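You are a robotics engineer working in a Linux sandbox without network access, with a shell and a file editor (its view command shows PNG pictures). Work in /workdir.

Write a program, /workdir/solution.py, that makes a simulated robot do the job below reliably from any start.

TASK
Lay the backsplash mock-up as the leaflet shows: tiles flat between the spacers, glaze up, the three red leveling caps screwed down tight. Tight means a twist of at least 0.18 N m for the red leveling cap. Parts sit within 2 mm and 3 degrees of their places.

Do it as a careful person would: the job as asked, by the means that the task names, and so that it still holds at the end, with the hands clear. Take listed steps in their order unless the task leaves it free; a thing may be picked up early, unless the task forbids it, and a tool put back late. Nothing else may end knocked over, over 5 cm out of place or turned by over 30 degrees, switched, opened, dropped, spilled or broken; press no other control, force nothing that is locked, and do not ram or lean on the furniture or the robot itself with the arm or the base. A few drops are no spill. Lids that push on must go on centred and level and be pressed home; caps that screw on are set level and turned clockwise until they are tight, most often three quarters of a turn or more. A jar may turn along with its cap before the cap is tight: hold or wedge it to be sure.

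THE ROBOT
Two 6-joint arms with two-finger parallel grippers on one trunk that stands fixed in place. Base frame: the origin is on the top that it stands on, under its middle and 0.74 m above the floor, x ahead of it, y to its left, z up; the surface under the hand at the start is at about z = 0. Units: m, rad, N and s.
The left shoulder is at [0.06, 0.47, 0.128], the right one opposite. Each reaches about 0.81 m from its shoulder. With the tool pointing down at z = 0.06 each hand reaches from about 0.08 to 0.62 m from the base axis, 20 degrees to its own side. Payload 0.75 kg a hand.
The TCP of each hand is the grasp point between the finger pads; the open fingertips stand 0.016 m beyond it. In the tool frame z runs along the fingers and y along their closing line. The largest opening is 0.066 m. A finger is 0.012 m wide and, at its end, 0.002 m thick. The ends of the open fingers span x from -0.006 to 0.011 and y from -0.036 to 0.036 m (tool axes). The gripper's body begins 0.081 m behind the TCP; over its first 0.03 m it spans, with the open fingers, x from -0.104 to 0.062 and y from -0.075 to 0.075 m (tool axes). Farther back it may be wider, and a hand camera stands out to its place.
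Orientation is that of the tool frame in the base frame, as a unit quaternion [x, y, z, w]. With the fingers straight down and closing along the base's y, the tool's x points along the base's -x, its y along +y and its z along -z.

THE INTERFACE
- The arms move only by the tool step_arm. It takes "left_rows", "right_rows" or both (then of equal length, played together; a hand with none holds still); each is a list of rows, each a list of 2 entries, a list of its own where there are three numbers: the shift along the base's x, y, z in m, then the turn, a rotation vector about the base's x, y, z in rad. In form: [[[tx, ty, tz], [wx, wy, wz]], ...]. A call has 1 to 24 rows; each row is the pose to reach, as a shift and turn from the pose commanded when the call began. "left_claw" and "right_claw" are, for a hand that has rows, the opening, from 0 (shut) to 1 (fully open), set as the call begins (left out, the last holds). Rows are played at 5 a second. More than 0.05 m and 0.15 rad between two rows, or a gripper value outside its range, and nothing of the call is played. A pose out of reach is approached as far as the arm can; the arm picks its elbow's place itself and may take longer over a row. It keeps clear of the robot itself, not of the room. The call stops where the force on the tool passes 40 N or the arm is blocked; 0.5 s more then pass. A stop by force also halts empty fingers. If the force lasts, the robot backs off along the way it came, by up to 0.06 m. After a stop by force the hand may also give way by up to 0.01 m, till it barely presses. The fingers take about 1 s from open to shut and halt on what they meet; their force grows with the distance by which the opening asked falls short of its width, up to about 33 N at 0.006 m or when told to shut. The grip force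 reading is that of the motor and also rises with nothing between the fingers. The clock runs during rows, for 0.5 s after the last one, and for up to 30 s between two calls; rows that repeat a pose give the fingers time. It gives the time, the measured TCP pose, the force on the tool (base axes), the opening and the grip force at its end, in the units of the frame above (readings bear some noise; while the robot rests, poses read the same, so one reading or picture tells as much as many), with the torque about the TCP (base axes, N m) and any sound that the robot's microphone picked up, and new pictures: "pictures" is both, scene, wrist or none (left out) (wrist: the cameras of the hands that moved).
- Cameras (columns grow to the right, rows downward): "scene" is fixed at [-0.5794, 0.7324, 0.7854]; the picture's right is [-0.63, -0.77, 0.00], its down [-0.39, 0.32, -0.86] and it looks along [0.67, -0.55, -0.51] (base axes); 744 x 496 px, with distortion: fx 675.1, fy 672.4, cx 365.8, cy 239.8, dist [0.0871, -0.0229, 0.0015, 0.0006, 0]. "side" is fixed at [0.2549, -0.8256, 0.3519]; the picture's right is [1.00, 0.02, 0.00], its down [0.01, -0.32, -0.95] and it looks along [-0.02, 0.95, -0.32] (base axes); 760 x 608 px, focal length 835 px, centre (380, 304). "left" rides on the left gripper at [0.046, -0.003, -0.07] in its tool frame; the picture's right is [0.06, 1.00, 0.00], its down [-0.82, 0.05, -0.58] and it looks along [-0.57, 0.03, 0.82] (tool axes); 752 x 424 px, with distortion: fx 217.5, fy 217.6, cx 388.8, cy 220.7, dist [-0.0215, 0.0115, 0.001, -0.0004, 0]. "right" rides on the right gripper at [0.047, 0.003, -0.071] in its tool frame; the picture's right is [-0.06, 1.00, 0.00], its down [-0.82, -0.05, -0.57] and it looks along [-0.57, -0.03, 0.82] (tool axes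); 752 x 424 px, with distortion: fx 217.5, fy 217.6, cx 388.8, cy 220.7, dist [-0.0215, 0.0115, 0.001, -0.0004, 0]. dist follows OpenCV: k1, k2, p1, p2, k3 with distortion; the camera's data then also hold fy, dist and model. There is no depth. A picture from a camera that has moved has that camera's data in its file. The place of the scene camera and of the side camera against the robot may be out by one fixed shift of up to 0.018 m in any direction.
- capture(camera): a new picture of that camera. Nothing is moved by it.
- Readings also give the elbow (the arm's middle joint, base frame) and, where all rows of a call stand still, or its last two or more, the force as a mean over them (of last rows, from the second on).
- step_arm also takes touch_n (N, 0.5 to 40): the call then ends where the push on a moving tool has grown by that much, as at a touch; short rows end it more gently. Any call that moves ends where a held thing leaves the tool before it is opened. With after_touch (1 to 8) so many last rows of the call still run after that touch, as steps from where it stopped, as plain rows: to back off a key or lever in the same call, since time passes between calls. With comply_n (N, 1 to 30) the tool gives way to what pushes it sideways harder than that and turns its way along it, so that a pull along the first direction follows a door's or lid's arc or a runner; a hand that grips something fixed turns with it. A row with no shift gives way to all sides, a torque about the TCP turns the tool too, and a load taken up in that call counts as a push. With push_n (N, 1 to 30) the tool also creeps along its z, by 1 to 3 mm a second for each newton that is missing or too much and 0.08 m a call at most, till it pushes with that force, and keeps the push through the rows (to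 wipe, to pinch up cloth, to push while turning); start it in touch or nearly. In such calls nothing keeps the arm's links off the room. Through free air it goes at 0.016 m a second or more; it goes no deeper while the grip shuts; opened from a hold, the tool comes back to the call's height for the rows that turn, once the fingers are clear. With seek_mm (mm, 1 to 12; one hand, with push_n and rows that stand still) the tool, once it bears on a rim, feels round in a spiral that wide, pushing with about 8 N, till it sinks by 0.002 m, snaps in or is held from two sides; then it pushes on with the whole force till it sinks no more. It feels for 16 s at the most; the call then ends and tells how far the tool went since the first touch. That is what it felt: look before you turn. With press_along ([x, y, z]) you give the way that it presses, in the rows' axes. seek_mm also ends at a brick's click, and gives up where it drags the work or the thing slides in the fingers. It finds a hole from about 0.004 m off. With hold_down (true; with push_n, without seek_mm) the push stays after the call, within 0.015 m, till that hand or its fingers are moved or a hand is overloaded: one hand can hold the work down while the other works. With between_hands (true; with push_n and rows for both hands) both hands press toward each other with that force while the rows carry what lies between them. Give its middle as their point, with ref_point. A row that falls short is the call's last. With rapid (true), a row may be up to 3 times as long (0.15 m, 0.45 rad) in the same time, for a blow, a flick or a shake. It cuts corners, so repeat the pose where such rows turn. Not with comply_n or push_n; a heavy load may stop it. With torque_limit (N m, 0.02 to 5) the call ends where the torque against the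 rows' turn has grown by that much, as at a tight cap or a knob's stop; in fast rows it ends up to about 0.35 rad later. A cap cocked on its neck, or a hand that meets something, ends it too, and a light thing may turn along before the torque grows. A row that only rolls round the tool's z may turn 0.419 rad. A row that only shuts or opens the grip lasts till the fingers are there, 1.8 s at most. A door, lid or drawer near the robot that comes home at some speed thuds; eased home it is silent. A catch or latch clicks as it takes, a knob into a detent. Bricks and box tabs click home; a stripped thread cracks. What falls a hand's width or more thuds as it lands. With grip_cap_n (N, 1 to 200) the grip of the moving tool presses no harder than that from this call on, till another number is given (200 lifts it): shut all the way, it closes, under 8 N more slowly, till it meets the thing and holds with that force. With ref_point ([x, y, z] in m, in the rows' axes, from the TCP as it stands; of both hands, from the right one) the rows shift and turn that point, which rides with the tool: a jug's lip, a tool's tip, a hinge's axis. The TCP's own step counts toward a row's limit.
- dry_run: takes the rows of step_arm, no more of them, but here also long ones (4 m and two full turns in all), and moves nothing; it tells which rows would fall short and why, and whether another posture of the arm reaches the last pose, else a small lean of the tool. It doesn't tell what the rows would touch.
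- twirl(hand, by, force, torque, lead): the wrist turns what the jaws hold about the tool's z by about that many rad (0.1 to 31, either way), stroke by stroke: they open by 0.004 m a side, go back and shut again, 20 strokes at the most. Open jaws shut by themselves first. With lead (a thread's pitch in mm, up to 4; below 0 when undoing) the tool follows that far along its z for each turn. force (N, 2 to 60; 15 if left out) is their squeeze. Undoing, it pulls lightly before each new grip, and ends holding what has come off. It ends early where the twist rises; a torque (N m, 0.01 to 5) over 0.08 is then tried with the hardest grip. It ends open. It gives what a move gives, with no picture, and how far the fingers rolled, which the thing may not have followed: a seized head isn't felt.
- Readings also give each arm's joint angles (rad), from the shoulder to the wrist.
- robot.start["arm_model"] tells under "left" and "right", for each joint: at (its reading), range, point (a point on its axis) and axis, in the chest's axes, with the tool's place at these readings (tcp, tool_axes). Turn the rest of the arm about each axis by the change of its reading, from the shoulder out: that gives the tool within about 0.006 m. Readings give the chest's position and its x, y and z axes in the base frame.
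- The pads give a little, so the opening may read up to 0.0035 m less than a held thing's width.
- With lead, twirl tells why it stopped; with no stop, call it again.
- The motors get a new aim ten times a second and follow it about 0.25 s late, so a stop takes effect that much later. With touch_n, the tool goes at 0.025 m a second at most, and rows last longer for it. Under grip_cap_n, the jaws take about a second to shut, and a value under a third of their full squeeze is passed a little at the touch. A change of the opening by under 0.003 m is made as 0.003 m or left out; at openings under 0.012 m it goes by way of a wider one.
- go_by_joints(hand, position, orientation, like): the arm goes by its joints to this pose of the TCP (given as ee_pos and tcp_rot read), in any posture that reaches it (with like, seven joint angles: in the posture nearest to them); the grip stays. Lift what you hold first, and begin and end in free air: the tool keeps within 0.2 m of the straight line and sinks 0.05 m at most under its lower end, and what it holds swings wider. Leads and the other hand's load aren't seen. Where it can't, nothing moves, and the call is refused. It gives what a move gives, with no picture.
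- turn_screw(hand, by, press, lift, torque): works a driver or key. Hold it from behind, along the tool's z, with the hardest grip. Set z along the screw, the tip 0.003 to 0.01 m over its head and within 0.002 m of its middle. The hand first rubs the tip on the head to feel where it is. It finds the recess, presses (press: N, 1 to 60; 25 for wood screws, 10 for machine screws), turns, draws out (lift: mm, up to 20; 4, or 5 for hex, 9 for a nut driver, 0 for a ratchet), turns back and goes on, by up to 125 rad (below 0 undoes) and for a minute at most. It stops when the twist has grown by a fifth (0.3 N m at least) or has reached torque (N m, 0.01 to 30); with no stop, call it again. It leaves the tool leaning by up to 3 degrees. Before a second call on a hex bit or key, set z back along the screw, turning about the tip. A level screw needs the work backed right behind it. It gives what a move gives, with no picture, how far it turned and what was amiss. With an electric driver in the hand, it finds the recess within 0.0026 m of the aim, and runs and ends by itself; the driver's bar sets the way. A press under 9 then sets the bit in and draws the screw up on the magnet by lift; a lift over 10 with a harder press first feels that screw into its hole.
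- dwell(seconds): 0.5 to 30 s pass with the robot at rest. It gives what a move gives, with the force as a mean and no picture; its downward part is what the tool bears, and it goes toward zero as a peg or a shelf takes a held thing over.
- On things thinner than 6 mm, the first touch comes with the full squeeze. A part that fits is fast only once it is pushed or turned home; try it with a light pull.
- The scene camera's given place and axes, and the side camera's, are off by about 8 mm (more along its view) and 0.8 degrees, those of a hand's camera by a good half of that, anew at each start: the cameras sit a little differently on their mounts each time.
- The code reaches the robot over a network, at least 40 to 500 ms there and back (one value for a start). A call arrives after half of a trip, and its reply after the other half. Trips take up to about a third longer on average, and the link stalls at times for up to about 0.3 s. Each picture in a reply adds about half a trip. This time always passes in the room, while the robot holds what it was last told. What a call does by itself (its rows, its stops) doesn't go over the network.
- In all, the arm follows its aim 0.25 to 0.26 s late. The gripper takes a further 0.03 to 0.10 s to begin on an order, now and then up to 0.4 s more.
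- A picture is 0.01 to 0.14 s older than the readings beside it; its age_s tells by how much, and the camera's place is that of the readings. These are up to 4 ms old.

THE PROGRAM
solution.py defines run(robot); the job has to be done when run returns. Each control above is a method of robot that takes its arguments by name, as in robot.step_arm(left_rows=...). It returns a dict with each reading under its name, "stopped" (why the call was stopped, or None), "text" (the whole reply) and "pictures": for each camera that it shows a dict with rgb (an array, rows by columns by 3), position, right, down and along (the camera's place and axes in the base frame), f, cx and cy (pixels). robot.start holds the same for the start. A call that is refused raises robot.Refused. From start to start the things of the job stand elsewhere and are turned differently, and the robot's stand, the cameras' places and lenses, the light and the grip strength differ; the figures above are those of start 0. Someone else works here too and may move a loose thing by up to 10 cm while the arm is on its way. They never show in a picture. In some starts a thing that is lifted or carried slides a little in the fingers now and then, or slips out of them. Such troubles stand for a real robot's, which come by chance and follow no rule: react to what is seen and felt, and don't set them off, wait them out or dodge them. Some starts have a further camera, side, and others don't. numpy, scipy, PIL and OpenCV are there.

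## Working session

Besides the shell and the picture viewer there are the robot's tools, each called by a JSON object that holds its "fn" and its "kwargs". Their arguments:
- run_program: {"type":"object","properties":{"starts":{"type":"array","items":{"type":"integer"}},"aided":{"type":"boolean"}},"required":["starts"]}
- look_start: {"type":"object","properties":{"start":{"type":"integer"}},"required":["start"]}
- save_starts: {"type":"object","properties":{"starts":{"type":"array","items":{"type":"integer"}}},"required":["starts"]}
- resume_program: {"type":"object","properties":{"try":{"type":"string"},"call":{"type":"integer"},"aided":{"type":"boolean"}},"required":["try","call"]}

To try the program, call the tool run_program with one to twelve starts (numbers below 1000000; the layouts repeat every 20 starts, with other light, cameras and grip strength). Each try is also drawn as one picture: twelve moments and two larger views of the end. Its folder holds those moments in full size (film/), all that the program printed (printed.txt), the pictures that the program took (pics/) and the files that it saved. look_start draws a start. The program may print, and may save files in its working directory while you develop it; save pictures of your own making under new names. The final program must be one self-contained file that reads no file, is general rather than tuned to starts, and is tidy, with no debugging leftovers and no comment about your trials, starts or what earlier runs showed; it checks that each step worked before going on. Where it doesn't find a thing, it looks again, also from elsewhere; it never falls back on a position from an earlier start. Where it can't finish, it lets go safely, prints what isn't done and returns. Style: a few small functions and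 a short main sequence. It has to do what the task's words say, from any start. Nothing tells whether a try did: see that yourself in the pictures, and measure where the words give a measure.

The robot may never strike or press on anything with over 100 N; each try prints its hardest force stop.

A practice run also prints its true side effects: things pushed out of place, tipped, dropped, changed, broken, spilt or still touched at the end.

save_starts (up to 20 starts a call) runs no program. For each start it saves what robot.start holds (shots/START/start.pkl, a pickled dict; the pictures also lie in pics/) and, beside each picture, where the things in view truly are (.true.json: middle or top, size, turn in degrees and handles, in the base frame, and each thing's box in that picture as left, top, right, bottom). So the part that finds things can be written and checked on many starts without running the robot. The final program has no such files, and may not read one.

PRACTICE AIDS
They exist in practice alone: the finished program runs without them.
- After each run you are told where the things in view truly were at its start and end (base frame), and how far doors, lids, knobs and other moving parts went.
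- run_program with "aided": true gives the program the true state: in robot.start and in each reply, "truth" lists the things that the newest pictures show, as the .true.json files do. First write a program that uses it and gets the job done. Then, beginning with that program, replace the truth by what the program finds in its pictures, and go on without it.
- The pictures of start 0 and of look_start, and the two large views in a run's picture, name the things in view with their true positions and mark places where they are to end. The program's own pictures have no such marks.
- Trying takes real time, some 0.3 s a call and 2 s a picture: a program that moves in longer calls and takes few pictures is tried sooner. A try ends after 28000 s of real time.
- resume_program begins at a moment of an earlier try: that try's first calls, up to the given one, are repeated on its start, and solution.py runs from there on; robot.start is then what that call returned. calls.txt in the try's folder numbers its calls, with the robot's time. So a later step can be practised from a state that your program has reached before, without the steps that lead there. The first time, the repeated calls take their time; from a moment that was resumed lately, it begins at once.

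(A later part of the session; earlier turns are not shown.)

{"fn": "run_program", "kwargs": {"starts": [46,48,52,53,54,55,56,57,58,59,60,63], "aided": true}}

```text
start 46: the program ran to its end; ended at 1126 s after 722 calls; force stops 0; side effects: none; picture: runs/025_start46/film.png
truly, at the start (base frame, m): tile backer board middle [0.324, -0.01, 0.032], turned -91.0 degrees; white field tile middle [0.268, 0.366, 0.021], turned -90.0 degrees; white field tile middle [0.268, 0.234, 0.021], turned -90.0 degrees; white field tile middle [0.35, 0.234, 0.021], turned -90.0 degrees; white field tile middle [0.432, 0.366, 0.021], turned -90.0 degrees; green accent tile middle [0.35, 0.366, 0.021], turned -90.0 degrees; green half tile middle [0.368, -0.25, 0.021], turned -85.0 degrees; green half tile middle [0.376, -0.336, 0.021], turned -85.0 degrees; red leveling cap middle [0.288, -0.218, 0.026], turned -75.0 degrees; red leveling cap middle [0.287, -0.301, 0.026], turned -85.0 degrees; red leveling cap middle [0.283, -0.391, 0.026], turned -138.0 degrees; black accent tile middle [0.432, 0.234, 0.021], turned -90.0 degrees; tile leaflet middle [0.593, 0.007, 0.133], turned -88.0 degrees; wide tile carrier middle [0.35, 0.3, 0.008], turned -90.0 degrees; small tile carrier middle [0.332, -0.297, 0.008], turned -85.0 degrees; orange crew t-shirt middle [0.557, -0.418, 0.044], its own corners (two of the hem, then the upper outer ends) [[0.463, -0.425, 0.003], [0.567, -0.399, 0.002], [0.476, -0.546, 0.012], [0.488, -0.358, 0.001]], the middle of its top edge [0.667, -0.449, 0.005], 12% lying open
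truly, at the end (base frame, m): tile backer board middle [0.323, -0.009, 0.032], turned -91.0 degrees; white field tile middle [0.276, -0.058, 0.035], turned -91.0 degrees; white field tile middle [0.378, -0.061, 0.035], turned -91.0 degrees; white field tile middle [0.38, 0.04, 0.035], turned -91.0 degrees; white field tile middle [0.278, 0.043, 0.035], turned -91.0 degrees; green accent tile middle [0.328, -0.009, 0.035], turned -91.0 degrees; green half tile middle [0.33, 0.067, 0.035], turned 179.0 degrees; green half tile middle [0.327, -0.085, 0.035], turned 179.0 degrees; red leveling cap middle [0.304, 0.043, 0.056], turned 57.0 degrees; red leveling cap middle [0.354, -0.01, 0.056], turned 86.0 degrees; red leveling cap middle [0.302, -0.059, 0.056], turned 35.0 degrees; wide tile carrier middle [0.35, 0.3, 0.008], turned -90.0 degrees; small tile carrier middle [0.332, -0.297, 0.008], turned -85.0 degrees; black accent tile middle [0.432, 0.234, 0.021], turned -90.0 degrees; orange crew t-shirt middle [0.557, -0.418, 0.044], its own corners (two of the hem, then the upper outer ends) [[0.463, -0.425, 0.003], [0.567, -0.399, 0.002], [0.476, -0.546, 0.012], [0.488, -0.358, 0.001]], the middle of its top edge [0.667, -0.449, 0.005], 12% lying open; tile leaflet middle [0.593, 0.007, 0.133], turned -88.0 degrees

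start 48: the program ran to its end; ended at 1041 s after 641 calls; force stops 0; side effects: none; picture: runs/025_start48/film.png
truly, at the start (base frame, m): tile backer board middle [0.311, 0.004, 0.032], turned -168.0 degrees; white field tile middle [0.27, 0.364, 0.021], turned -87.0 degrees; white field tile middle [0.277, 0.232, 0.021], turned -87.0 degrees; white field tile middle [0.359, 0.237, 0.021], turned -87.0 degrees; white field tile middle [0.433, 0.374, 0.021], turned -87.0 degrees; green accent tile middle [0.351, 0.369, 0.021], turned -87.0 degrees; green half tile middle [0.379, -0.231, 0.021], turned -105.0 degrees; green half tile middle [0.376, -0.321, 0.021], turned -81.0 degrees; red leveling cap middle [0.274, -0.22, 0.026], turned -81.0 degrees; red leveling cap middle [0.285, -0.292, 0.026], turned -81.0 degrees; red leveling cap middle [0.297, -0.363, 0.026], turned -81.0 degrees; black accent tile middle [0.441, 0.242, 0.021], turned -87.0 degrees; wide tile carrier middle [0.355, 0.303, 0.008], turned -87.0 degrees; small tile carrier middle [0.33, -0.285, 0.008], turned -81.0 degrees; tile leaflet middle [0.605, -0.016, 0.133], turned -88.0 degrees
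truly, at the end (base frame, m): tile backer board middle [0.311, 0.001, 0.032], turned -168.0 degrees; white field tile middle [0.351, 0.057, 0.035], turned 13.0 degrees; white field tile middle [0.372, -0.043, 0.035], turned 13.0 degrees; white field tile middle [0.273, -0.065, 0.035], turned 12.0 degrees; white field tile middle [0.251, 0.035, 0.035], turned -168.0 degrees; green accent tile middle [0.311, -0.004, 0.035], turned 13.0 degrees; green half tile middle [0.386, 0.012, 0.035], turned 13.0 degrees; green half tile middle [0.237, -0.02, 0.035], turned -78.0 degrees; red leveling cap middle [0.356, 0.032, 0.056], turned 123.0 degrees; red leveling cap middle [0.256, 0.01, 0.056], turned 95.0 degrees; red leveling cap middle [0.317, -0.029, 0.056], turned 90.0 degrees; wide tile carrier middle [0.357, 0.303, 0.008], turned -86.0 degrees; small tile carrier middle [0.326, -0.282, 0.008], turned -84.0 degrees; black accent tile middle [0.443, 0.242, 0.021], turned -86.0 degrees; orange crew t-shirt middle [0.557, -0.418, 0.044], its own corners (two of the hem, then the upper outer ends) [[0.463, -0.425, 0.003], [0.567, -0.399, 0.002], [0.476, -0.546, 0.012], [0.488, -0.358, 0.001]], the middle of its top edge [0.667, -0.449, 0.005], 12% lying open

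start 52: the program ran to its end; ended at 1181 s after 701 calls; force stops 1, the hardest at 40 N; side effects: none; picture: runs/025_start52/film.png
truly, at the start (base frame, m): tile backer board middle [0.331, -0.009, 0.032], turned 173.0 degrees; white field tile middle [0.267, 0.36, 0.021], turned -88.0 degrees; white field tile middle [0.271, 0.228, 0.021], turned -88.0 degrees; white field tile middle [0.353, 0.231, 0.021], turned -88.0 degrees; white field tile middle [0.431, 0.365, 0.021], turned -88.0 degrees; green accent tile middle [0.349, 0.363, 0.021], turned -88.0 degrees; green half tile middle [0.368, -0.237, 0.021], turned -88.0 degrees; green half tile middle [0.371, -0.323, 0.021], turned -88.0 degrees; red leveling cap middle [0.283, -0.21, 0.026], turned -88.0 degrees; red leveling cap middle [0.285, -0.282, 0.026], turned -88.0 degrees; red leveling cap middle [0.286, -0.354, 0.026], turned -88.0 degrees; black accent tile middle [0.435, 0.233, 0.021], turned -88.0 degrees; small tile carrier middle [0.33, -0.281, 0.008], turned -88.0 degrees; tile leaflet middle [0.606, 0.02, 0.133], turned -91.0 degrees; wide tile carrier middle [0.351, 0.297, 0.008], turned -88.0 degrees; orange crew t-shirt middle [0.557, -0.418, 0.044], its own corners (two of the hem, then the upper outer ends) [[0.463, -0.425, 0.003], [0.567, -0.399, 0.002], [0.476, -0.546, 0.012], [0.488, -0.358, 0.001]], the middle of its top edge [0.667, -0.449, 0.005], 12% lying open
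truly, at the end (base frame, m): tile backer board middle [0.328, -0.01, 0.032], turned 174.0 degrees; white field tile middle [0.384, 0.031, 0.035], turned -6.0 degrees; white field tile middle [0.372, -0.071, 0.035], turned -6.0 degrees; white field tile middle [0.271, -0.06, 0.035], turned -7.0 degrees; white field tile middle [0.283, 0.042, 0.035], turned 173.0 degrees; green accent tile middle [0.328, -0.015, 0.035], turned -6.0 degrees; green half tile middle [0.404, -0.024, 0.035], turned -96.0 degrees; green half tile middle [0.252, -0.006, 0.035], turned -97.0 degrees; red leveling cap middle [0.381, 0.005, 0.056], turned 92.0 degrees; red leveling cap middle [0.28, 0.016, 0.056], turned 84.0 degrees; red leveling cap middle [0.325, -0.04, 0.056], turned 85.0 degrees; wide tile carrier middle [0.352, 0.297, 0.008], turned -88.0 degrees; small tile carrier middle [0.33, -0.281, 0.008], turned -88.0 degrees; black accent tile middle [0.435, 0.233, 0.021], turned -88.0 degrees; orange crew t-shirt middle [0.557, -0.418, 0.044], its own corners (two of the hem, then the upper outer ends) [[0.463, -0.425, 0.003], [0.567, -0.399, 0.002], [0.476, -0.546, 0.012], [0.488, -0.358, 0.001]], the middle of its top edge [0.667, -0.449, 0.005], 12% lying open; tile leaflet middle [0.606, 0.02, 0.133], turned -91.0 degrees

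start 53: the program ran to its end; ended at 1281 s after 715 calls; force stops 0; side effects: none; picture: runs/025_start53/film.png
truly, at the start (base frame, m): tile backer board middle [0.304, 0.023, 0.032], turned 177.0 degrees; white field tile middle [0.268, 0.366, 0.021], turned -90.0 degrees; white field tile middle [0.268, 0.234, 0.021], turned -90.0 degrees; white field tile middle [0.35, 0.234, 0.021], turned -90.0 degrees; white field tile middle [0.432, 0.366, 0.021], turned -90.0 degrees; green accent tile middle [0.35, 0.366, 0.021], turned -90.0 degrees; green half tile middle [0.39, -0.228, 0.021], turned 85.0 degrees; green half tile middle [0.395, -0.328, 0.021], turned -94.0 degrees; red leveling cap middle [0.318, -0.207, 0.026], turned -94.0 degrees; red leveling cap middle [0.313, -0.279, 0.026], turned -94.0 degrees; red leveling cap middle [0.309, -0.37, 0.026], turned 166.0 degrees; small tile carrier middle [0.358, -0.282, 0.008], turned -94.0 degrees; black accent tile middle [0.432, 0.234, 0.021], turned -90.0 degrees; wide tile carrier middle [0.35, 0.3, 0.008], turned -90.0 degrees; tile leaflet middle [0.607, -0.004, 0.133], turned -85.0 degrees; orange crew t-shirt middle [0.557, -0.418, 0.044], its own corners (two of the hem, then the upper outer ends) [[0.463, -0.425, 0.003], [0.567, -0.399, 0.002], [0.476, -0.546, 0.012], [0.488, -0.358, 0.001]], the middle of its top edge [0.667, -0.449, 0.005], 12% lying open
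truly, at the end (base frame, m): tile backer board middle [0.302, 0.025, 0.032], turned 177.0 degrees; white field tile middle [0.355, 0.068, 0.035], turned -3.0 degrees; white field tile middle [0.35, -0.034, 0.035], turned 177.0 degrees; white field tile middle [0.248, -0.029, 0.035], turned -3.0 degrees; white field tile middle [0.254, 0.073, 0.035], turned 177.0 degrees; green accent tile middle [0.302, 0.02, 0.035], turned -3.0 degrees; green half tile middle [0.378, 0.015, 0.035], turned -93.0 degrees; green half tile middle [0.226, 0.023, 0.035], turned 87.0 degrees; red leveling cap middle [0.354, 0.042, 0.056], turned -22.0 degrees; red leveling cap middle [0.252, 0.048, 0.056], turned 76.0 degrees; red leveling cap middle [0.301, -0.006, 0.056], turned -7.0 degrees; wide tile carrier middle [0.35, 0.3, 0.008], turned -90.0 degrees; small tile carrier middle [0.356, -0.282, 0.008], turned -93.0 degrees; black accent tile middle [0.432, 0.234, 0.021], turned -90.0 degrees; orange crew t-shirt middle [0.557, -0.418, 0.044], its own corners (two of the hem, then the upper outer ends) [[0.463, -0.425, 0.003], [0.567, -0.399, 0.002], [0.476, -0.546, 0.012], [0.488, -0.358, 0.001]], the middle of its top edge [0.667, -0.449, 0.005], 12% lying open

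start 54: the program ran to its end; ended at 1268 s after 753 calls; force stops 0; side effects: none; picture: runs/025_start54/film.png
truly, at the start (base frame, m): tile backer board middle [0.324, 0.034, 0.032], turned 3.0 degrees; white field tile middle [0.265, 0.426, 0.021], turned -98.0 degrees; white field tile middle [0.246, 0.296, 0.021], turned -98.0 degrees; white field tile middle [0.327, 0.284, 0.021], turned -98.0 degrees; white field tile middle [0.427, 0.403, 0.021], turned -98.0 degrees; green accent tile middle [0.346, 0.414, 0.021], turned -98.0 degrees; green half tile middle [0.383, -0.178, 0.021], turned -86.0 degrees; green half tile middle [0.388, -0.263, 0.021], turned -86.0 degrees; red leveling cap middle [0.296, -0.154, 0.026], turned -86.0 degrees; red leveling cap middle [0.294, -0.233, 0.026], turned -69.0 degrees; red leveling cap middle [0.305, -0.298, 0.026], turned -86.0 degrees; small tile carrier middle [0.346, -0.223, 0.008], turned -86.0 degrees; black accent tile middle [0.408, 0.272, 0.021], turned -98.0 degrees; wide tile carrier middle [0.336, 0.349, 0.008], turned -98.0 degrees; tile leaflet middle [0.601, 0.099, 0.133], turned -94.0 degrees; orange crew t-shirt middle [0.557, -0.368, 0.044], its own corners (two of the hem, then the upper outer ends) [[0.463, -0.375, 0.003], [0.567, -0.349, 0.002], [0.476, -0.496, 0.012], [0.488, -0.308, 0.001]], the middle of its top edge [0.667, -0.399, 0.005], 12% lying open
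truly, at the end (base frame, m): tile backer board middle [0.323, 0.038, 0.032], turned 5.0 degrees; white field tile middle [0.276, -0.012, 0.035], turned 5.0 degrees; white field tile middle [0.267, 0.089, 0.035], turned 5.0 degrees; white field tile middle [0.369, 0.098, 0.035], turned 5.0 degrees; white field tile middle [0.377, -0.004, 0.035], turned 5.0 degrees; green accent tile middle [0.323, 0.043, 0.035], turned 5.0 degrees; green half tile middle [0.246, 0.037, 0.035], turned -84.0 degrees; green half tile middle [0.398, 0.05, 0.035], turned 95.0 degrees; red leveling cap middle [0.32, 0.068, 0.056], turned 30.0 degrees; red leveling cap middle [0.375, 0.022, 0.056], turned 83.0 degrees; red leveling cap middle [0.274, 0.013, 0.056], turned 90.0 degrees; wide tile carrier middle [0.339, 0.349, 0.008], turned -99.0 degrees; black accent tile middle [0.41, 0.271, 0.021], turned -99.0 degrees; small tile carrier middle [0.346, -0.223, 0.008], turned -86.0 degrees; orange crew t-shirt middle [0.557, -0.368, 0.044], its own corners (two of the hem, then the upper outer ends) [[0.463, -0.375, 0.003], [0.567, -0.349, 0.002], [0.476, -0.496, 0.012], [0.488, -0.308, 0.001]], the middle of its top edge [0.667, -0.399, 0.005], 12% lying open; tile leaflet middle [0.601, 0.099, 0.133], turned -94.0 degrees

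start 55: the program ran to its end; ended at 1123 s after 628 calls; force stops 0; side effects: none; picture: runs/025_start55/film.png
truly, at the start (base frame, m): tile backer board middle [0.335, 0.005, 0.032], turned -93.0 degrees; white field tile middle [0.268, 0.366, 0.021], turned -90.0 degrees; white field tile middle [0.268, 0.234, 0.021], turned -90.0 degrees; white field tile middle [0.35, 0.234, 0.021], turned -90.0 degrees; white field tile middle [0.432, 0.366, 0.021], turned -90.0 degrees; green accent tile middle [0.35, 0.366, 0.021], turned -90.0 degrees; green half tile middle [0.381, -0.25, 0.021], turned -94.0 degrees; green half tile middle [0.382, -0.33, 0.021], turned -5.0 degrees; red leveling cap middle [0.298, -0.215, 0.026], turned -94.0 degrees; red leveling cap middle [0.293, -0.287, 0.026], turned -94.0 degrees; red leveling cap middle [0.288, -0.359, 0.026], turned -94.0 degrees; black accent tile middle [0.432, 0.234, 0.021], turned -90.0 degrees; wide tile carrier middle [0.35, 0.3, 0.008], turned -90.0 degrees; small tile carrier middle [0.338, -0.29, 0.008], turned -94.0 degrees; tile leaflet middle [0.592, -0.041, 0.133], turned -93.0 degrees; orange crew t-shirt middle [0.557, -0.418, 0.044], its own corners (two of the hem, then the upper outer ends) [[0.463, -0.425, 0.003], [0.567, -0.399, 0.002], [0.476, -0.546, 0.012], [0.488, -0.358, 0.001]], the middle of its top edge [0.667, -0.449, 0.005], 12% lying open
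truly, at the end (base frame, m): tile backer board middle [0.332, 0.003, 0.032], turned -94.0 degrees; white field tile middle [0.29, 0.057, 0.035], turned -94.0 degrees; white field tile middle [0.392, 0.05, 0.035], turned -94.0 degrees; white field tile middle [0.384, -0.052, 0.035], turned -94.0 degrees; white field tile middle [0.282, -0.045, 0.035], turned -94.0 degrees; green accent tile middle [0.337, 0.003, 0.035], turned -94.0 degrees; green half tile middle [0.342, 0.079, 0.035], turned 177.0 degrees; green half tile middle [0.332, -0.073, 0.035], turned -94.0 degrees; red leveling cap middle [0.315, 0.055, 0.056], turned 52.0 degrees; red leveling cap middle [0.362, 0.001, 0.056], turned 54.0 degrees; red leveling cap middle [0.308, -0.046, 0.056], turned 83.0 degrees; wide tile carrier middle [0.35, 0.3, 0.008], turned -90.0 degrees; small tile carrier middle [0.338, -0.29, 0.008], turned -94.0 degrees; black accent tile middle [0.432, 0.234, 0.021], turned -90.0 degrees; orange crew t-shirt middle [0.557, -0.418, 0.044], its own corners (two of the hem, then the upper outer ends) [[0.463, -0.425, 0.003], [0.567, -0.399, 0.002], [0.476, -0.546, 0.012], [0.488, -0.358, 0.001]], the middle of its top edge [0.667, -0.449, 0.005], 12% lying open; tile leaflet middle [0.592, -0.041, 0.133], turned -93.0 degrees

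start 56: the program ran to its end; ended at 1132 s after 646 calls; force stops 0; side effects: none; picture: runs/025_start56/film.png
truly, at the start (base frame, m): tile backer board middle [0.318, 0.018, 0.032], turned -2.0 degrees; white field tile middle [0.267, 0.373, 0.021], turned -99.0 degrees; white field tile middle [0.246, 0.243, 0.021], turned -99.0 degrees; white field tile middle [0.327, 0.23, 0.021], turned -99.0 degrees; white field tile middle [0.429, 0.347, 0.021], turned -99.0 degrees; green accent tile middle [0.348, 0.36, 0.021], turned -99.0 degrees; green half tile middle [0.39, -0.244, 0.021], turned -6.0 degrees; green half tile middle [0.361, -0.31, 0.021], turned -108.0 degrees; red leveling cap middle [0.333, -0.181, 0.026], turned 173.0 degrees; red leveling cap middle [0.293, -0.243, 0.026], turned -108.0 degrees; red leveling cap middle [0.272, -0.312, 0.026], turned -108.0 degrees; black accent tile middle [0.408, 0.217, 0.021], turned -99.0 degrees; small tile carrier middle [0.336, -0.257, 0.008], turned -108.0 degrees; wide tile carrier middle [0.337, 0.295, 0.008], turned -99.0 degrees; tile leaflet middle [0.606, 0.024, 0.133], turned -96.0 degrees; orange crew t-shirt middle [0.557, -0.418, 0.044], its own corners (two of the hem, then the upper outer ends) [[0.463, -0.425, 0.003], [0.567, -0.399, 0.002], [0.476, -0.546, 0.012], [0.488, -0.358, 0.001]], the middle of its top edge [0.667, -0.449, 0.005], 12% lying open
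truly, at the end (base frame, m): tile backer board middle [0.318, 0.017, 0.032], turned -2.0 degrees; white field tile middle [0.266, -0.028, 0.035], turned -2.0 degrees; white field tile middle [0.268, 0.074, 0.035], turned -2.0 degrees; white field tile middle [0.371, 0.071, 0.035], turned -2.0 degrees; white field tile middle [0.367, -0.031, 0.035], turned -2.0 degrees; green accent tile middle [0.318, 0.022, 0.035], turned -2.0 degrees; green half tile middle [0.395, 0.019, 0.035], turned 178.0 degrees; green half tile middle [0.242, 0.025, 0.035], turned -92.0 degrees; red leveling cap middle [0.319, 0.047, 0.056], turned -44.0 degrees; red leveling cap middle [0.368, -0.005, 0.056], turned 20.0 degrees; red leveling cap middle [0.266, -0.002, 0.056], turned 71.0 degrees; wide tile carrier middle [0.338, 0.295, 0.008], turned -99.0 degrees; small tile carrier middle [0.336, -0.257, 0.008], turned -108.0 degrees; black accent tile middle [0.408, 0.217, 0.021], turned -99.0 degrees; orange crew t-shirt middle [0.557, -0.418, 0.044], its own corners (two of the hem, then the upper outer ends) [[0.463, -0.425, 0.003], [0.567, -0.399, 0.002], [0.476, -0.546, 0.012], [0.488, -0.358, 0.001]], the middle of its top edge [0.667, -0.449, 0.005], 12% lying open; tile leaflet middle [0.606, 0.024, 0.133], turned -96.0 degrees

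start 57: the program ran to its end; ended at 1429 s after 722 calls; force stops 0; side effects: none; picture: runs/025_start57/film.png
truly, at the start (base frame, m): tile backer board middle [0.29, -0.046, 0.032], turned -19.0 degrees; white field tile middle [0.262, 0.317, 0.021], turned -87.0 degrees; white field tile middle [0.269, 0.185, 0.021], turned -87.0 degrees; white field tile middle [0.351, 0.189, 0.021], turned -87.0 degrees; white field tile middle [0.426, 0.325, 0.021], turned -87.0 degrees; green accent tile middle [0.344, 0.321, 0.021], turned -87.0 degrees; green half tile middle [0.39, -0.291, 0.021], turned -92.0 degrees; green half tile middle [0.379, -0.362, 0.021], turned -62.0 degrees; red leveling cap middle [0.306, -0.259, 0.026], turned -92.0 degrees; red leveling cap middle [0.289, -0.341, 0.026], turned 48.0 degrees; red leveling cap middle [0.301, -0.403, 0.026], turned -92.0 degrees; black accent tile middle [0.433, 0.194, 0.021], turned -87.0 degrees; wide tile carrier middle [0.347, 0.255, 0.008], turned -87.0 degrees; small tile carrier middle [0.348, -0.332, 0.008], turned -92.0 degrees; tile leaflet middle [0.612, -0.073, 0.133], turned -94.0 degrees
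truly, at the end (base frame, m): tile backer board middle [0.287, -0.051, 0.032], turned -18.0 degrees; white field tile middle [0.224, -0.079, 0.035], turned -18.0 degrees; white field tile middle [0.256, 0.018, 0.035], turned -18.0 degrees; white field tile middle [0.353, -0.013, 0.035], turned -18.0 degrees; white field tile middle [0.321, -0.111, 0.035], turned -18.0 degrees; green accent tile middle [0.289, -0.046, 0.035], turned 162.0 degrees; green half tile middle [0.361, -0.069, 0.035], turned -109.0 degrees; green half tile middle [0.216, -0.022, 0.035], turned 72.0 degrees; red leveling cap middle [0.296, -0.022, 0.056], turned 86.0 degrees; red leveling cap middle [0.329, -0.086, 0.056], turned -140.0 degrees; red leveling cap middle [0.232, -0.054, 0.056], turned 93.0 degrees; wide tile carrier middle [0.347, 0.255, 0.008], turned -87.0 degrees; small tile carrier middle [0.348, -0.332, 0.008], turned -92.0 degrees; black accent tile middle [0.433, 0.194, 0.021], turned -87.0 degrees; orange crew t-shirt middle [0.557, -0.468, 0.044], its own corners (two of the hem, then the upper outer ends) [[0.463, -0.475, 0.003], [0.567, -0.449, 0.002], [0.476, -0.596, 0.012], [0.488, -0.408, 0.001]], the middle of its top edge [0.667, -0.499, 0.005], 12% lying open; tile leaflet middle [0.612, -0.073, 0.133], turned -94.0 degrees

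start 58: the program ran to its end; ended at 1120 s after 618 calls; force stops 0; side effects: none; picture: runs/025_start58/film.png
truly, at the start (base frame, m): tile backer board middle [0.314, -0.016, 0.032], turned 179.0 degrees; white field tile middle [0.272, 0.378, 0.021], turned -96.0 degrees; white field tile middle [0.257, 0.247, 0.021], turned -96.0 degrees; white field tile middle [0.339, 0.238, 0.021], turned -96.0 degrees; white field tile middle [0.435, 0.36, 0.021], turned -96.0 degrees; green accent tile middle [0.354, 0.369, 0.021], turned -96.0 degrees; green half tile middle [0.393, -0.25, 0.021], turned -92.0 degrees; green half tile middle [0.39, -0.336, 0.021], turned -92.0 degrees; red leveling cap middle [0.301, -0.199, 0.026], turned -139.0 degrees; red leveling cap middle [0.313, -0.276, 0.026], turned 29.0 degrees; red leveling cap middle [0.303, -0.378, 0.026], turned -69.0 degrees; black accent tile middle [0.42, 0.229, 0.021], turned -96.0 degrees; small tile carrier middle [0.352, -0.291, 0.008], turned -92.0 degrees; wide tile carrier middle [0.346, 0.303, 0.008], turned -96.0 degrees; tile leaflet middle [0.597, 0.006, 0.133], turned -92.0 degrees; orange crew t-shirt middle [0.557, -0.418, 0.044], its own corners (two of the hem, then the upper outer ends) [[0.463, -0.425, 0.003], [0.567, -0.399, 0.002], [0.476, -0.546, 0.012], [0.488, -0.358, 0.001]], the middle of its top edge [0.667, -0.449, 0.005], 12% lying open
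truly, at the end (base frame, m): tile backer board middle [0.312, -0.019, 0.032], turned 179.0 degrees; white field tile middle [0.261, 0.028, 0.035], turned -1.0 degrees; white field tile middle [0.26, -0.074, 0.035], turned -1.0 degrees; white field tile middle [0.362, -0.075, 0.035], turned -1.0 degrees; white field tile middle [0.363, 0.027, 0.035], turned -1.0 degrees; green accent tile middle [0.312, -0.024, 0.035], turned -1.0 degrees; green half tile middle [0.388, -0.025, 0.035], turned -90.0 degrees; green half tile middle [0.235, -0.023, 0.035], turned -91.0 degrees; red leveling cap middle [0.363, 0.001, 0.056], turned 13.0 degrees; red leveling cap middle [0.261, 0.002, 0.056], turned -148.0 degrees; red leveling cap middle [0.311, -0.049, 0.056], turned 105.0 degrees; wide tile carrier middle [0.346, 0.303, 0.008], turned -96.0 degrees; small tile carrier middle [0.352, -0.291, 0.008], turned -92.0 degrees; black accent tile middle [0.42, 0.229, 0.021], turned -96.0 degrees; orange crew t-shirt middle [0.557, -0.418, 0.044], its own corners (two of the hem, then the upper outer ends) [[0.463, -0.425, 0.003], [0.567, -0.399, 0.002], [0.476, -0.546, 0.012], [0.488, -0.358, 0.001]], the middle of its top edge [0.667, -0.449, 0.005], 12% lying open; tile leaflet middle [0.597, 0.006, 0.133], turned -92.0 degrees

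start 59: the program ran to its end; ended at 1281 s after 721 calls; force stops 0; side effects: none; picture: runs/025_start59/film.png
truly, at the start (base frame, m): tile backer board middle [0.32, -0.043, 0.032], turned -85.0 degrees; white field tile middle [0.263, 0.319, 0.021], turned -90.0 degrees; white field tile middle [0.263, 0.187, 0.021], turned -90.0 degrees; white field tile middle [0.345, 0.187, 0.021], turned -90.0 degrees; white field tile middle [0.427, 0.319, 0.021], turned -90.0 degrees; green accent tile middle [0.345, 0.319, 0.021], turned -90.0 degrees; green half tile middle [0.385, -0.289, 0.021], turned -89.0 degrees; green half tile middle [0.386, -0.375, 0.021], turned -89.0 degrees; red leveling cap middle [0.316, -0.248, 0.026], turned -123.0 degrees; red leveling cap middle [0.301, -0.334, 0.026], turned -89.0 degrees; red leveling cap middle [0.308, -0.425, 0.026], turned 7.0 degrees; black accent tile middle [0.427, 0.187, 0.021], turned -90.0 degrees; wide tile carrier middle [0.345, 0.253, 0.008], turned -90.0 degrees; tile leaflet middle [0.607, -0.005, 0.133], turned -94.0 degrees; small tile carrier middle [0.346, -0.333, 0.008], turned -89.0 degrees; orange crew t-shirt middle [0.557, -0.468, 0.044], its own corners (two of the hem, then the upper outer ends) [[0.463, -0.475, 0.003], [0.567, -0.449, 0.002], [0.476, -0.596, 0.012], [0.488, -0.408, 0.001]], the middle of its top edge [0.667, -0.499, 0.005], 12% lying open
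truly, at the end (base frame, m): tile backer board middle [0.318, -0.045, 0.032], turned -84.0 degrees; white field tile middle [0.267, 0.002, 0.035], turned -84.0 degrees; white field tile middle [0.368, 0.012, 0.035], turned -84.0 degrees; white field tile middle [0.379, -0.089, 0.035], turned -84.0 degrees; white field tile middle [0.277, -0.1, 0.035], turned 96.0 degrees; green accent tile middle [0.323, -0.044, 0.035], turned -84.0 degrees; green half tile middle [0.315, 0.032, 0.035], turned -173.0 degrees; green half tile middle [0.331, -0.12, 0.035], turned -174.0 degrees; red leveling cap middle [0.292, 0.004, 0.056], turned 57.0 degrees; red leveling cap middle [0.348, -0.042, 0.056], turned 79.0 degrees; red leveling cap middle [0.302, -0.097, 0.056], turned -157.0 degrees; wide tile carrier middle [0.343, 0.251, 0.008], turned -89.0 degrees; small tile carrier middle [0.346, -0.333, 0.008], turned -89.0 degrees; black accent tile middle [0.426, 0.186, 0.021], turned -89.0 degrees; orange crew t-shirt middle [0.557, -0.468, 0.044], its own corners (two of the hem, then the upper outer ends) [[0.463, -0.475, 0.003], [0.567, -0.449, 0.002], [0.476, -0.596, 0.012], [0.488, -0.408, 0.001]], the middle of its top edge [0.667, -0.499, 0.005], 12% lying open

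start 60: the program ran to its end; ended at 1192 s after 670 calls; force stops 0; side effects: none; picture: runs/025_start60/film.png
truly, at the start (base frame, m): tile backer board middle [0.29, 0.007, 0.032], turned -94.0 degrees; white field tile middle [0.226, 0.373, 0.021], turned -92.0 degrees; white field tile middle [0.222, 0.241, 0.021], turned -92.0 degrees; white field tile middle [0.303, 0.238, 0.021], turned -92.0 degrees; white field tile middle [0.39, 0.367, 0.021], turned -92.0 degrees; green accent tile middle [0.308, 0.37, 0.021], turned -92.0 degrees; green half tile middle [0.337, -0.251, 0.021], turned 140.0 degrees; green half tile middle [0.341, -0.326, 0.021], turned -96.0 degrees; red leveling cap middle [0.269, -0.203, 0.026], turned -96.0 degrees; red leveling cap middle [0.261, -0.274, 0.026], turned -96.0 degrees; red leveling cap middle [0.253, -0.346, 0.026], turned -96.0 degrees; black accent tile middle [0.385, 0.235, 0.021], turned -92.0 degrees; tile leaflet middle [0.56, -0.038, 0.133], turned -86.0 degrees; small tile carrier middle [0.306, -0.279, 0.008], turned -96.0 degrees; wide tile carrier middle [0.306, 0.304, 0.008], turned -92.0 degrees; orange crew t-shirt middle [0.507, -0.418, 0.044], its own corners (two of the hem, then the upper outer ends) [[0.413, -0.425, 0.003], [0.517, -0.399, 0.002], [0.426, -0.546, 0.012], [0.438, -0.358, 0.001]], the middle of its top edge [0.617, -0.449, 0.005], 12% lying open
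truly, at the end (base frame, m): tile backer board middle [0.289, 0.003, 0.032], turned -94.0 degrees; white field tile middle [0.246, 0.056, 0.035], turned -94.0 degrees; white field tile middle [0.348, 0.049, 0.035], turned -94.0 degrees; white field tile middle [0.341, -0.052, 0.035], turned -94.0 degrees; white field tile middle [0.24, -0.045, 0.035], turned -94.0 degrees; green accent tile middle [0.294, 0.002, 0.035], turned -94.0 degrees; green half tile middle [0.299, 0.078, 0.035], turned 86.0 degrees; green half tile middle [0.289, -0.074, 0.035], turned -94.0 degrees; red leveling cap middle [0.272, 0.055, 0.056], turned 46.0 degrees; red leveling cap middle [0.319, 0.0, 0.056], turned 78.0 degrees; red leveling cap middle [0.265, -0.047, 0.056], turned 85.0 degrees; wide tile carrier middle [0.305, 0.304, 0.008], turned -92.0 degrees; black accent tile middle [0.385, 0.235, 0.021], turned -92.0 degrees; small tile carrier middle [0.306, -0.279, 0.008], turned -96.0 degrees; orange crew t-shirt middle [0.507, -0.418, 0.044], its own corners (two of the hem, then the upper outer ends) [[0.413, -0.425, 0.003], [0.517, -0.399, 0.002], [0.426, -0.546, 0.012], [0.438, -0.358, 0.001]], the middle of its top edge [0.617, -0.449, 0.005], 12% lying open; tile leaflet middle [0.56, -0.038, 0.133], turned -86.0 degrees

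start 63: the program ran to its end; ended at 1372 s after 691 calls; force stops 0; side effects: none; picture: runs/025_start63/film.png
truly, at the start (base frame, m): tile backer board middle [0.352, 0.003, 0.032], turned -83.0 degrees; white field tile middle [0.268, 0.366, 0.021], turned -90.0 degrees; white field tile middle [0.268, 0.234, 0.021], turned -90.0 degrees; white field tile middle [0.35, 0.234, 0.021], turned -90.0 degrees; white field tile middle [0.432, 0.366, 0.021], turned -90.0 degrees; green accent tile middle [0.35, 0.366, 0.021], turned -90.0 degrees; green half tile middle [0.349, -0.238, 0.021], turned 118.0 degrees; green half tile middle [0.385, -0.331, 0.021], turned -79.0 degrees; red leveling cap middle [0.278, -0.235, 0.026], turned -79.0 degrees; red leveling cap middle [0.293, -0.305, 0.026], turned -79.0 degrees; red leveling cap middle [0.324, -0.361, 0.026], turned -15.0 degrees; black accent tile middle [0.432, 0.234, 0.021], turned -90.0 degrees; small tile carrier middle [0.337, -0.296, 0.008], turned -79.0 degrees; wide tile carrier middle [0.35, 0.3, 0.008], turned -90.0 degrees; tile leaflet middle [0.605, -0.019, 0.133], turned -91.0 degrees; orange crew t-shirt middle [0.557, -0.418, 0.044], its own corners (two of the hem, then the upper outer ends) [[0.463, -0.425, 0.003], [0.567, -0.399, 0.002], [0.476, -0.546, 0.012], [0.488, -0.358, 0.001]], the middle of its top edge [0.667, -0.449, 0.005], 12% lying open
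truly, at the end (base frame, m): tile backer board middle [0.349, 0.0, 0.032], turned -84.0 degrees; white field tile middle [0.298, 0.046, 0.035], turned -84.0 degrees; white field tile middle [0.4, 0.057, 0.035], turned -84.0 degrees; white field tile middle [0.41, -0.045, 0.035], turned -84.0 degrees; white field tile middle [0.309, -0.055, 0.035], turned -84.0 degrees; green accent tile middle [0.354, 0.001, 0.035], turned -84.0 degrees; green half tile middle [0.347, 0.076, 0.035], turned 6.0 degrees; green half tile middle [0.362, -0.075, 0.035], turned 6.0 degrees; red leveling cap middle [0.324, 0.049, 0.056], turned 69.0 degrees; red leveling cap middle [0.379, 0.003, 0.056], turned -9.0 degrees; red leveling cap middle [0.334, -0.053, 0.056], turned 156.0 degrees; wide tile carrier middle [0.351, 0.3, 0.008], turned -89.0 degrees; small tile carrier middle [0.337, -0.296, 0.008], turned -79.0 degrees; black accent tile middle [0.434, 0.235, 0.021], turned -89.0 degrees; orange crew t-shirt middle [0.557, -0.418, 0.044], its own corners (two of the hem, then the upper outer ends) [[0.463, -0.425, 0.003], [0.567, -0.399, 0.002], [0.476, -0.546, 0.012], [0.488, -0.358, 0.001]], the middle of its top edge [0.667, -0.449, 0.005], 12% lying open; tile leaflet middle [0.605, -0.019, 0.133], turned -91.0 degrees
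```

```bash
cd /workdir; python dev/sum.py 025 | grep -v ' true \[.*tight'; cat runs/025*/printed.txt | head; grep -B8 -A6 "STOP.*40\|STOP.*force" runs/025_start52/say.txt | cut -c1-170
```

```text
025_start46 Wr.. W.. A. Hr.. H.. Wr.. W.. Cr.... C.... C.... twist 0.40 0.35 0.38 push z -3.6..3.9 [1126] real 1445 cpu 79
025_start48 Wr. Wr.. A. Hr.. H.. W.. W.. Cr.... C.... C.... twist 0.37 0.35 0.35 push z -1.6..1.6 [1041] real 1377 cpu 69
025_start52 Wr... Wr.. A.. H.. H.. W. W.. Cr.... C.... C.... twist 0.36 0.37 0.41 push z -2.9..6.8 [1181] real 1521 cpu 86
     Wr. [132] STOP right stopped in row 3 (right hand): the force on the tool passed its limit at 40 N (the readings are from after the st
     Cr.. [915] STOP left stopped in row 15 (left hand): the held thing left the tool; the commanded pose is now the measured one
025_start53 Wr.. W. A. Hr.. H.. W.. W.. Cr.... Cr.... C.... twist 0.44 0.37 0.37 push z -3.0..4.1 [1281] real 1669 cpu 67
025_start54 W.. W.. A.. Hr... H.. Wr.. W.. Cr.... Cr.... C.... twist 0.36 0.33 0.33 0.34 0.34 push z -3.3..8.0 [1268] real 1671 cpu 93
025_start55 Wr. W.. A. Hr.. H.. Wr.. W. Cr.... C.... C.... twist 0.40 0.33 0.39 push z -2.1..2.8 [1123] real 1471 cpu 69
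025_start56 W. W.. A. Hr.. H.. Wr.. W.. Cr.... C.... C.... twist 0.34 0.34 0.53 push z -2.0..3.2 [1132] real 1460 cpu 75
     C [706] TROUBLE the leveling cap is not where it was seen
025_start57 Wr.. W.. Ar. H.. H.. Wr. Wr.. C.... C.... C.... twist 0.36 0.37 0.38 push z -1.9..0.9 [1429] real 1797 cpu 83
     H [538] STOP right stopped in row 6 (right hand): the held thing left the tool; the commanded pose is now the measured one
     H [545] TROUBLE the green half tile is not in the fingers
     H [611] TROUBLE the green half tile is not where it was seen
025_start58 Wr.. Wr. A. H.. H.. W. W.. Cr.... C.... C.... twist 0.41 0.41 0.33 0.38 push z -3.1..1.2 [1120] real 1478 cpu 76
025_start59 Wr.. W.. Ar.. Hr.. H.. Wr. W.. C.... C.... C.... twist 0.36 0.35 0.34 push z -3.1..2.0 [1281] real 1625 cpu 80
     H [530] STOP right stopped in row 6 (right hand): the held thing left the tool; the commanded pose is now the measured one
     H [535] TROUBLE the green half tile is not in the fingers
     C [1003] TROUBLE the leveling cap is not where it was seen
025_start60 Wr.. W.. A. Hr.. H.. W.. W.. Cr.... C.... C.... twist 0.37 0.34 0.35 push z -2.4..1.8 [1192] real 1600 cpu 77
025_start63 Wr.. W.. A. Hr.. H.. Wr.. W.. Cr.... C.... C.... twist 0.36 0.38 0.45 push z -2.4..2.6 [1372] real 1725 cpu 77
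[117]  #16 c72 board [324.2 -13.9  29.6   0.5  -0.3 179.6] d [-0.3 -2.2 -0.4 -0.5  0.3  0.0] h331 0.68
[117]  #16 c72 board [324.2 -13.9  29.6   0.5  -0.3 179.6] d [-0.3 -2.2 -0.4 -0.5  0.3  0.0] h333 0.69
[117]    true [-3.2  0.1  3.0] -1.1 3
[117]  #16 c72 white tile [-2.7  0.3  3.1  0.1  2.7 -1.0] d [-2.7  0.3  3.1  0.1  2.7 -1.0] h345 0.91
[117]  #16 c72 white tile [-2.7  0.4  3.1 -0.3  2.8 -1.0] d [-2.7  0.4 -0.9 -0.3  2.8 -1.0] h342 0.90
[117] free [-2.7  0.3  3.1  0.1  2.7 -1.0] 0.91 tight [-2.6 -0.3  0.2  0.0 -0.0 -0.2] 0.41
[117] misfit [-2.7  0.3  3.1  0.1  2.7 -1.0] 0.91
[130] push [1.0 7.7 3.9] lean 0
[132] STOP right stopped in row 3 (right hand): the force on the tool passed its limit at 40 N (the readings are from after the stop); the commanded pose is now the measu
[132] push [0.2 7.4 4.4] lean 0
[133] pushed [-0.9 -1.1  6.8]
[146] push [-13.2  -1.5   2.2] lean 1
[148] push [-10.9   0.4   1.0] lean 1
[150] pushed [-10.7   0.9   2.1]
[158]  #17 c102 board [323.0 -17.6  30.8  -0.3   0.6 179.3] d [ 0.8  3.2  0.8  0.3 -0.6 -0.3] h269 0.71
```

```bash
cd /workdir; awk '{t=substr($1,2)+0} t>=117 && t<=137' runs/025_start52/moves.txt | cut -c1-200; awk '{t=substr($1,2)+0} t>=100 && t<=117' runs/025_start52/say.txt | grep -v "white tile \[" | cut -c1-150; grep "push" runs/025_start54/say.txt | awk -F'[][]' '{split($4,a," "); if (a[3]>4) print}'
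```

```text
[117] c72 r n1 cmd [0.0 0.0 0.0 0.0 0.0 0.0] got [-0.2 -0.2  0.3 -0.0  0.0 -0.0] lag [ 1.0 -0.9  0.8  1.0 -1.0 -1.0] F [5.4 7.3 0.4] st521  {'pictures': 'wrist'} 
[120] c73 r n3 cmd [0.0 0.0 0.0 0.0 0.0 0.0] got [ 0.1 -0.2  0.8  0.1 -0.0  0.1] lag [ 1.0 -0.8  0.7  0.4 -0.9  0.5] F [4.6 7.3 0.2] st519   
[122] c74 r n3 cmd [ 56.7 -33.1  -2.8  -0.2  -3.5   0.5] got [ 56.6 -35.1   4.7   0.4  -3.4   0.3] lag [-1.0  0.3 -1.0 -1.0 -1.0 -1.0] F [-3.7 -4.2  0.1] st520   
[123] c75 r n2 cmd [ -2.1   3.4 -13.2  -1.4   0.4   0.5] got [ -1.9   2.7 -10.7  -1.3   0.1   0.7] lag [-0.8  0.7 -1.0 -0.2 -0.8  1.0] F [-4.1 -4.9  0.3] st521   
[124] c76 r n3 cmd [ -0.5  -3.7 -20.3  -0.4   0.5  -0.6] got [  0.8   0.4 -17.3   0.0  -0.0  -0.3] lag [-1.0  0.5  1.0  0.7 -1.0  0.6] F [ 0.1 -0.1  3.2] st518   
[125] c77 r n2 cmd [ 1.2 -1.1 -4.5  0.4 -0.2 -0.2] got [ 0.0  0.0 -0.5  0.1 -0.2 -0.2] lag [-1.0  0.7  1.0  1.0 -1.0 -1.0] F [-1.7  0.0 12.8] st517   
[126] c78 r n2 cmd [ 0.9 -1.4 -6.7  0.0  0.2  0.0] got [ 0.0 -0.3 -0.1  0.7 -0.0  0.1] lag [-1.0  1.0  0.7 -1.0 -1.0  0.1] F [-3.4 -3.2 17.7] st515   
[127] c79 r n2 cmd [ 3.4  1.6 -0.6  0.0 -0.4 -0.1] got [-0.1  0.1  0.0 -0.2 -0.1 -0.1] lag [-1.0  1.0 -1.0 -1.0 -1.0 -1.0] F [-11.9  -9.8  17.8] st515   
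[128] c80 r n2 cmd [ 1.3 -0.9 -3.9 -0.2  0.1  0.0] got [ 0.1  0.0  0.0  0.1 -0.0  0.0] lag [-1.0  1.0 -1.0 -1.0 -1.0 -1.0] F [-11.2  -8.5  24.8] st515   
[129] c81 r n2 cmd [ 1.2 -0.9 -3.9 -0.3  0.1  0.0] got [ 0.0  0.0  0.0 -0.1  0.0  0.1] lag [-1.0  1.0 -1.0 -1.0 -1.0 -1.0] F [-16.9 -16.1  25.0] st515   
[130] c82 r n2 cmd [ 1.2 -0.9 -3.9 -0.2  0.1 -0.1] got [ 0.1  0.1  0.0 -0.0 -0.0  0.1] lag [-1.0  1.0 -0.8 -1.0 -1.0 -0.5] F [-19.6 -18.2  29.1] st515   
[132] c83 r n4 cmd [-1.3  5.1 -3.6 -0.4  0.3  0.1] got [ 0.8  0.3  0.5 -0.1 -0.0  0.1] lag [0.0 1.0 1.0 0.0 0.0 0.0] F [2.9 3.4 3.3] st516   stopped in row 3 (right hand): the force on the tool passed
[133] c84 r n6 cmd [ 1.7 10.7 -0.4  0.4 -0.3 -0.3] got [ 1.1  8.4  2.4  0.5 -0.3  0.0] lag [ 0.9  1.0 -0.7 -0.1  0.7  1.0] F [-4.9 -5.0 -0.4] st522   
[135] c85 r n2 cmd [ 0.1 -7.5 10.5  0.2 -0.2 -0.6] got [-0.1 -4.2  0.2 -0.7  0.6 -0.6] lag [-1.0 -1.0  1.0  0.1 -1.0 -1.0] F [ 5.0  6.3 -0.5] st522   
[136] c86 r n3 cmd [ 1.8  2.0 26.1  0.3 -0.3 -0.0] got [ 0.2  0.0 20.2 -0.3  0.3 -0.0] lag [-0.8 -1.0 -0.2 -0.2 -1.0 -0.7] F [ 0.9  1.0 -2.3] st529   
[137] c87 r n2 cmd [32.7 42.6 -2.2  1.2 -1.1  0.3] got [33.3 40.7 11.3  2.6 -2.3 -0.1] lag [ 1.0  1.0 -1.0  0.0  1.0 -0.6] F [-6.3 -6.5 -0.9] st571   
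[101] lower 1.7546073877928723 [-54.9  52.5  18.6  -0.3   0.4 179.8]
[111]  #15 c70 board [323.7 -16.5  29.9  -0.3   0.2 179.5] d [-0.2  1.7 -0.1  0.3 -0.2 -0.1] h311 0.73
[111]  #15 c70 board [323.7 -16.5  29.9  -0.3   0.2 179.5] d [-0.2  1.7 -0.1  0.3 -0.2 -0.1] h310 0.73
[111]    true [-3.2  0.1  3.0] -1.1 3
[117]  #16 c72 board [324.2 -13.9  29.6   0.5  -0.3 179.6] d [-0.3 -2.2 -0.4 -0.5  0.3  0.0] h331 0.68
[117]  #16 c72 board [324.2 -13.9  29.6   0.5  -0.3 179.6] d [-0.3 -2.2 -0.4 -0.5  0.3  0.0] h333 0.69
[117]    true [-3.2  0.1  3.0] -1.1 3
[117] free [-2.7  0.3  3.1  0.1  2.7 -1.0] 0.91 tight [-2.6 -0.3  0.2  0.0 -0.0 -0.2] 0.41
[117] misfit [-2.7  0.3  3.1  0.1  2.7 -1.0] 0.91
[420] pushed [ 2.0 -3.0  8.0]
```

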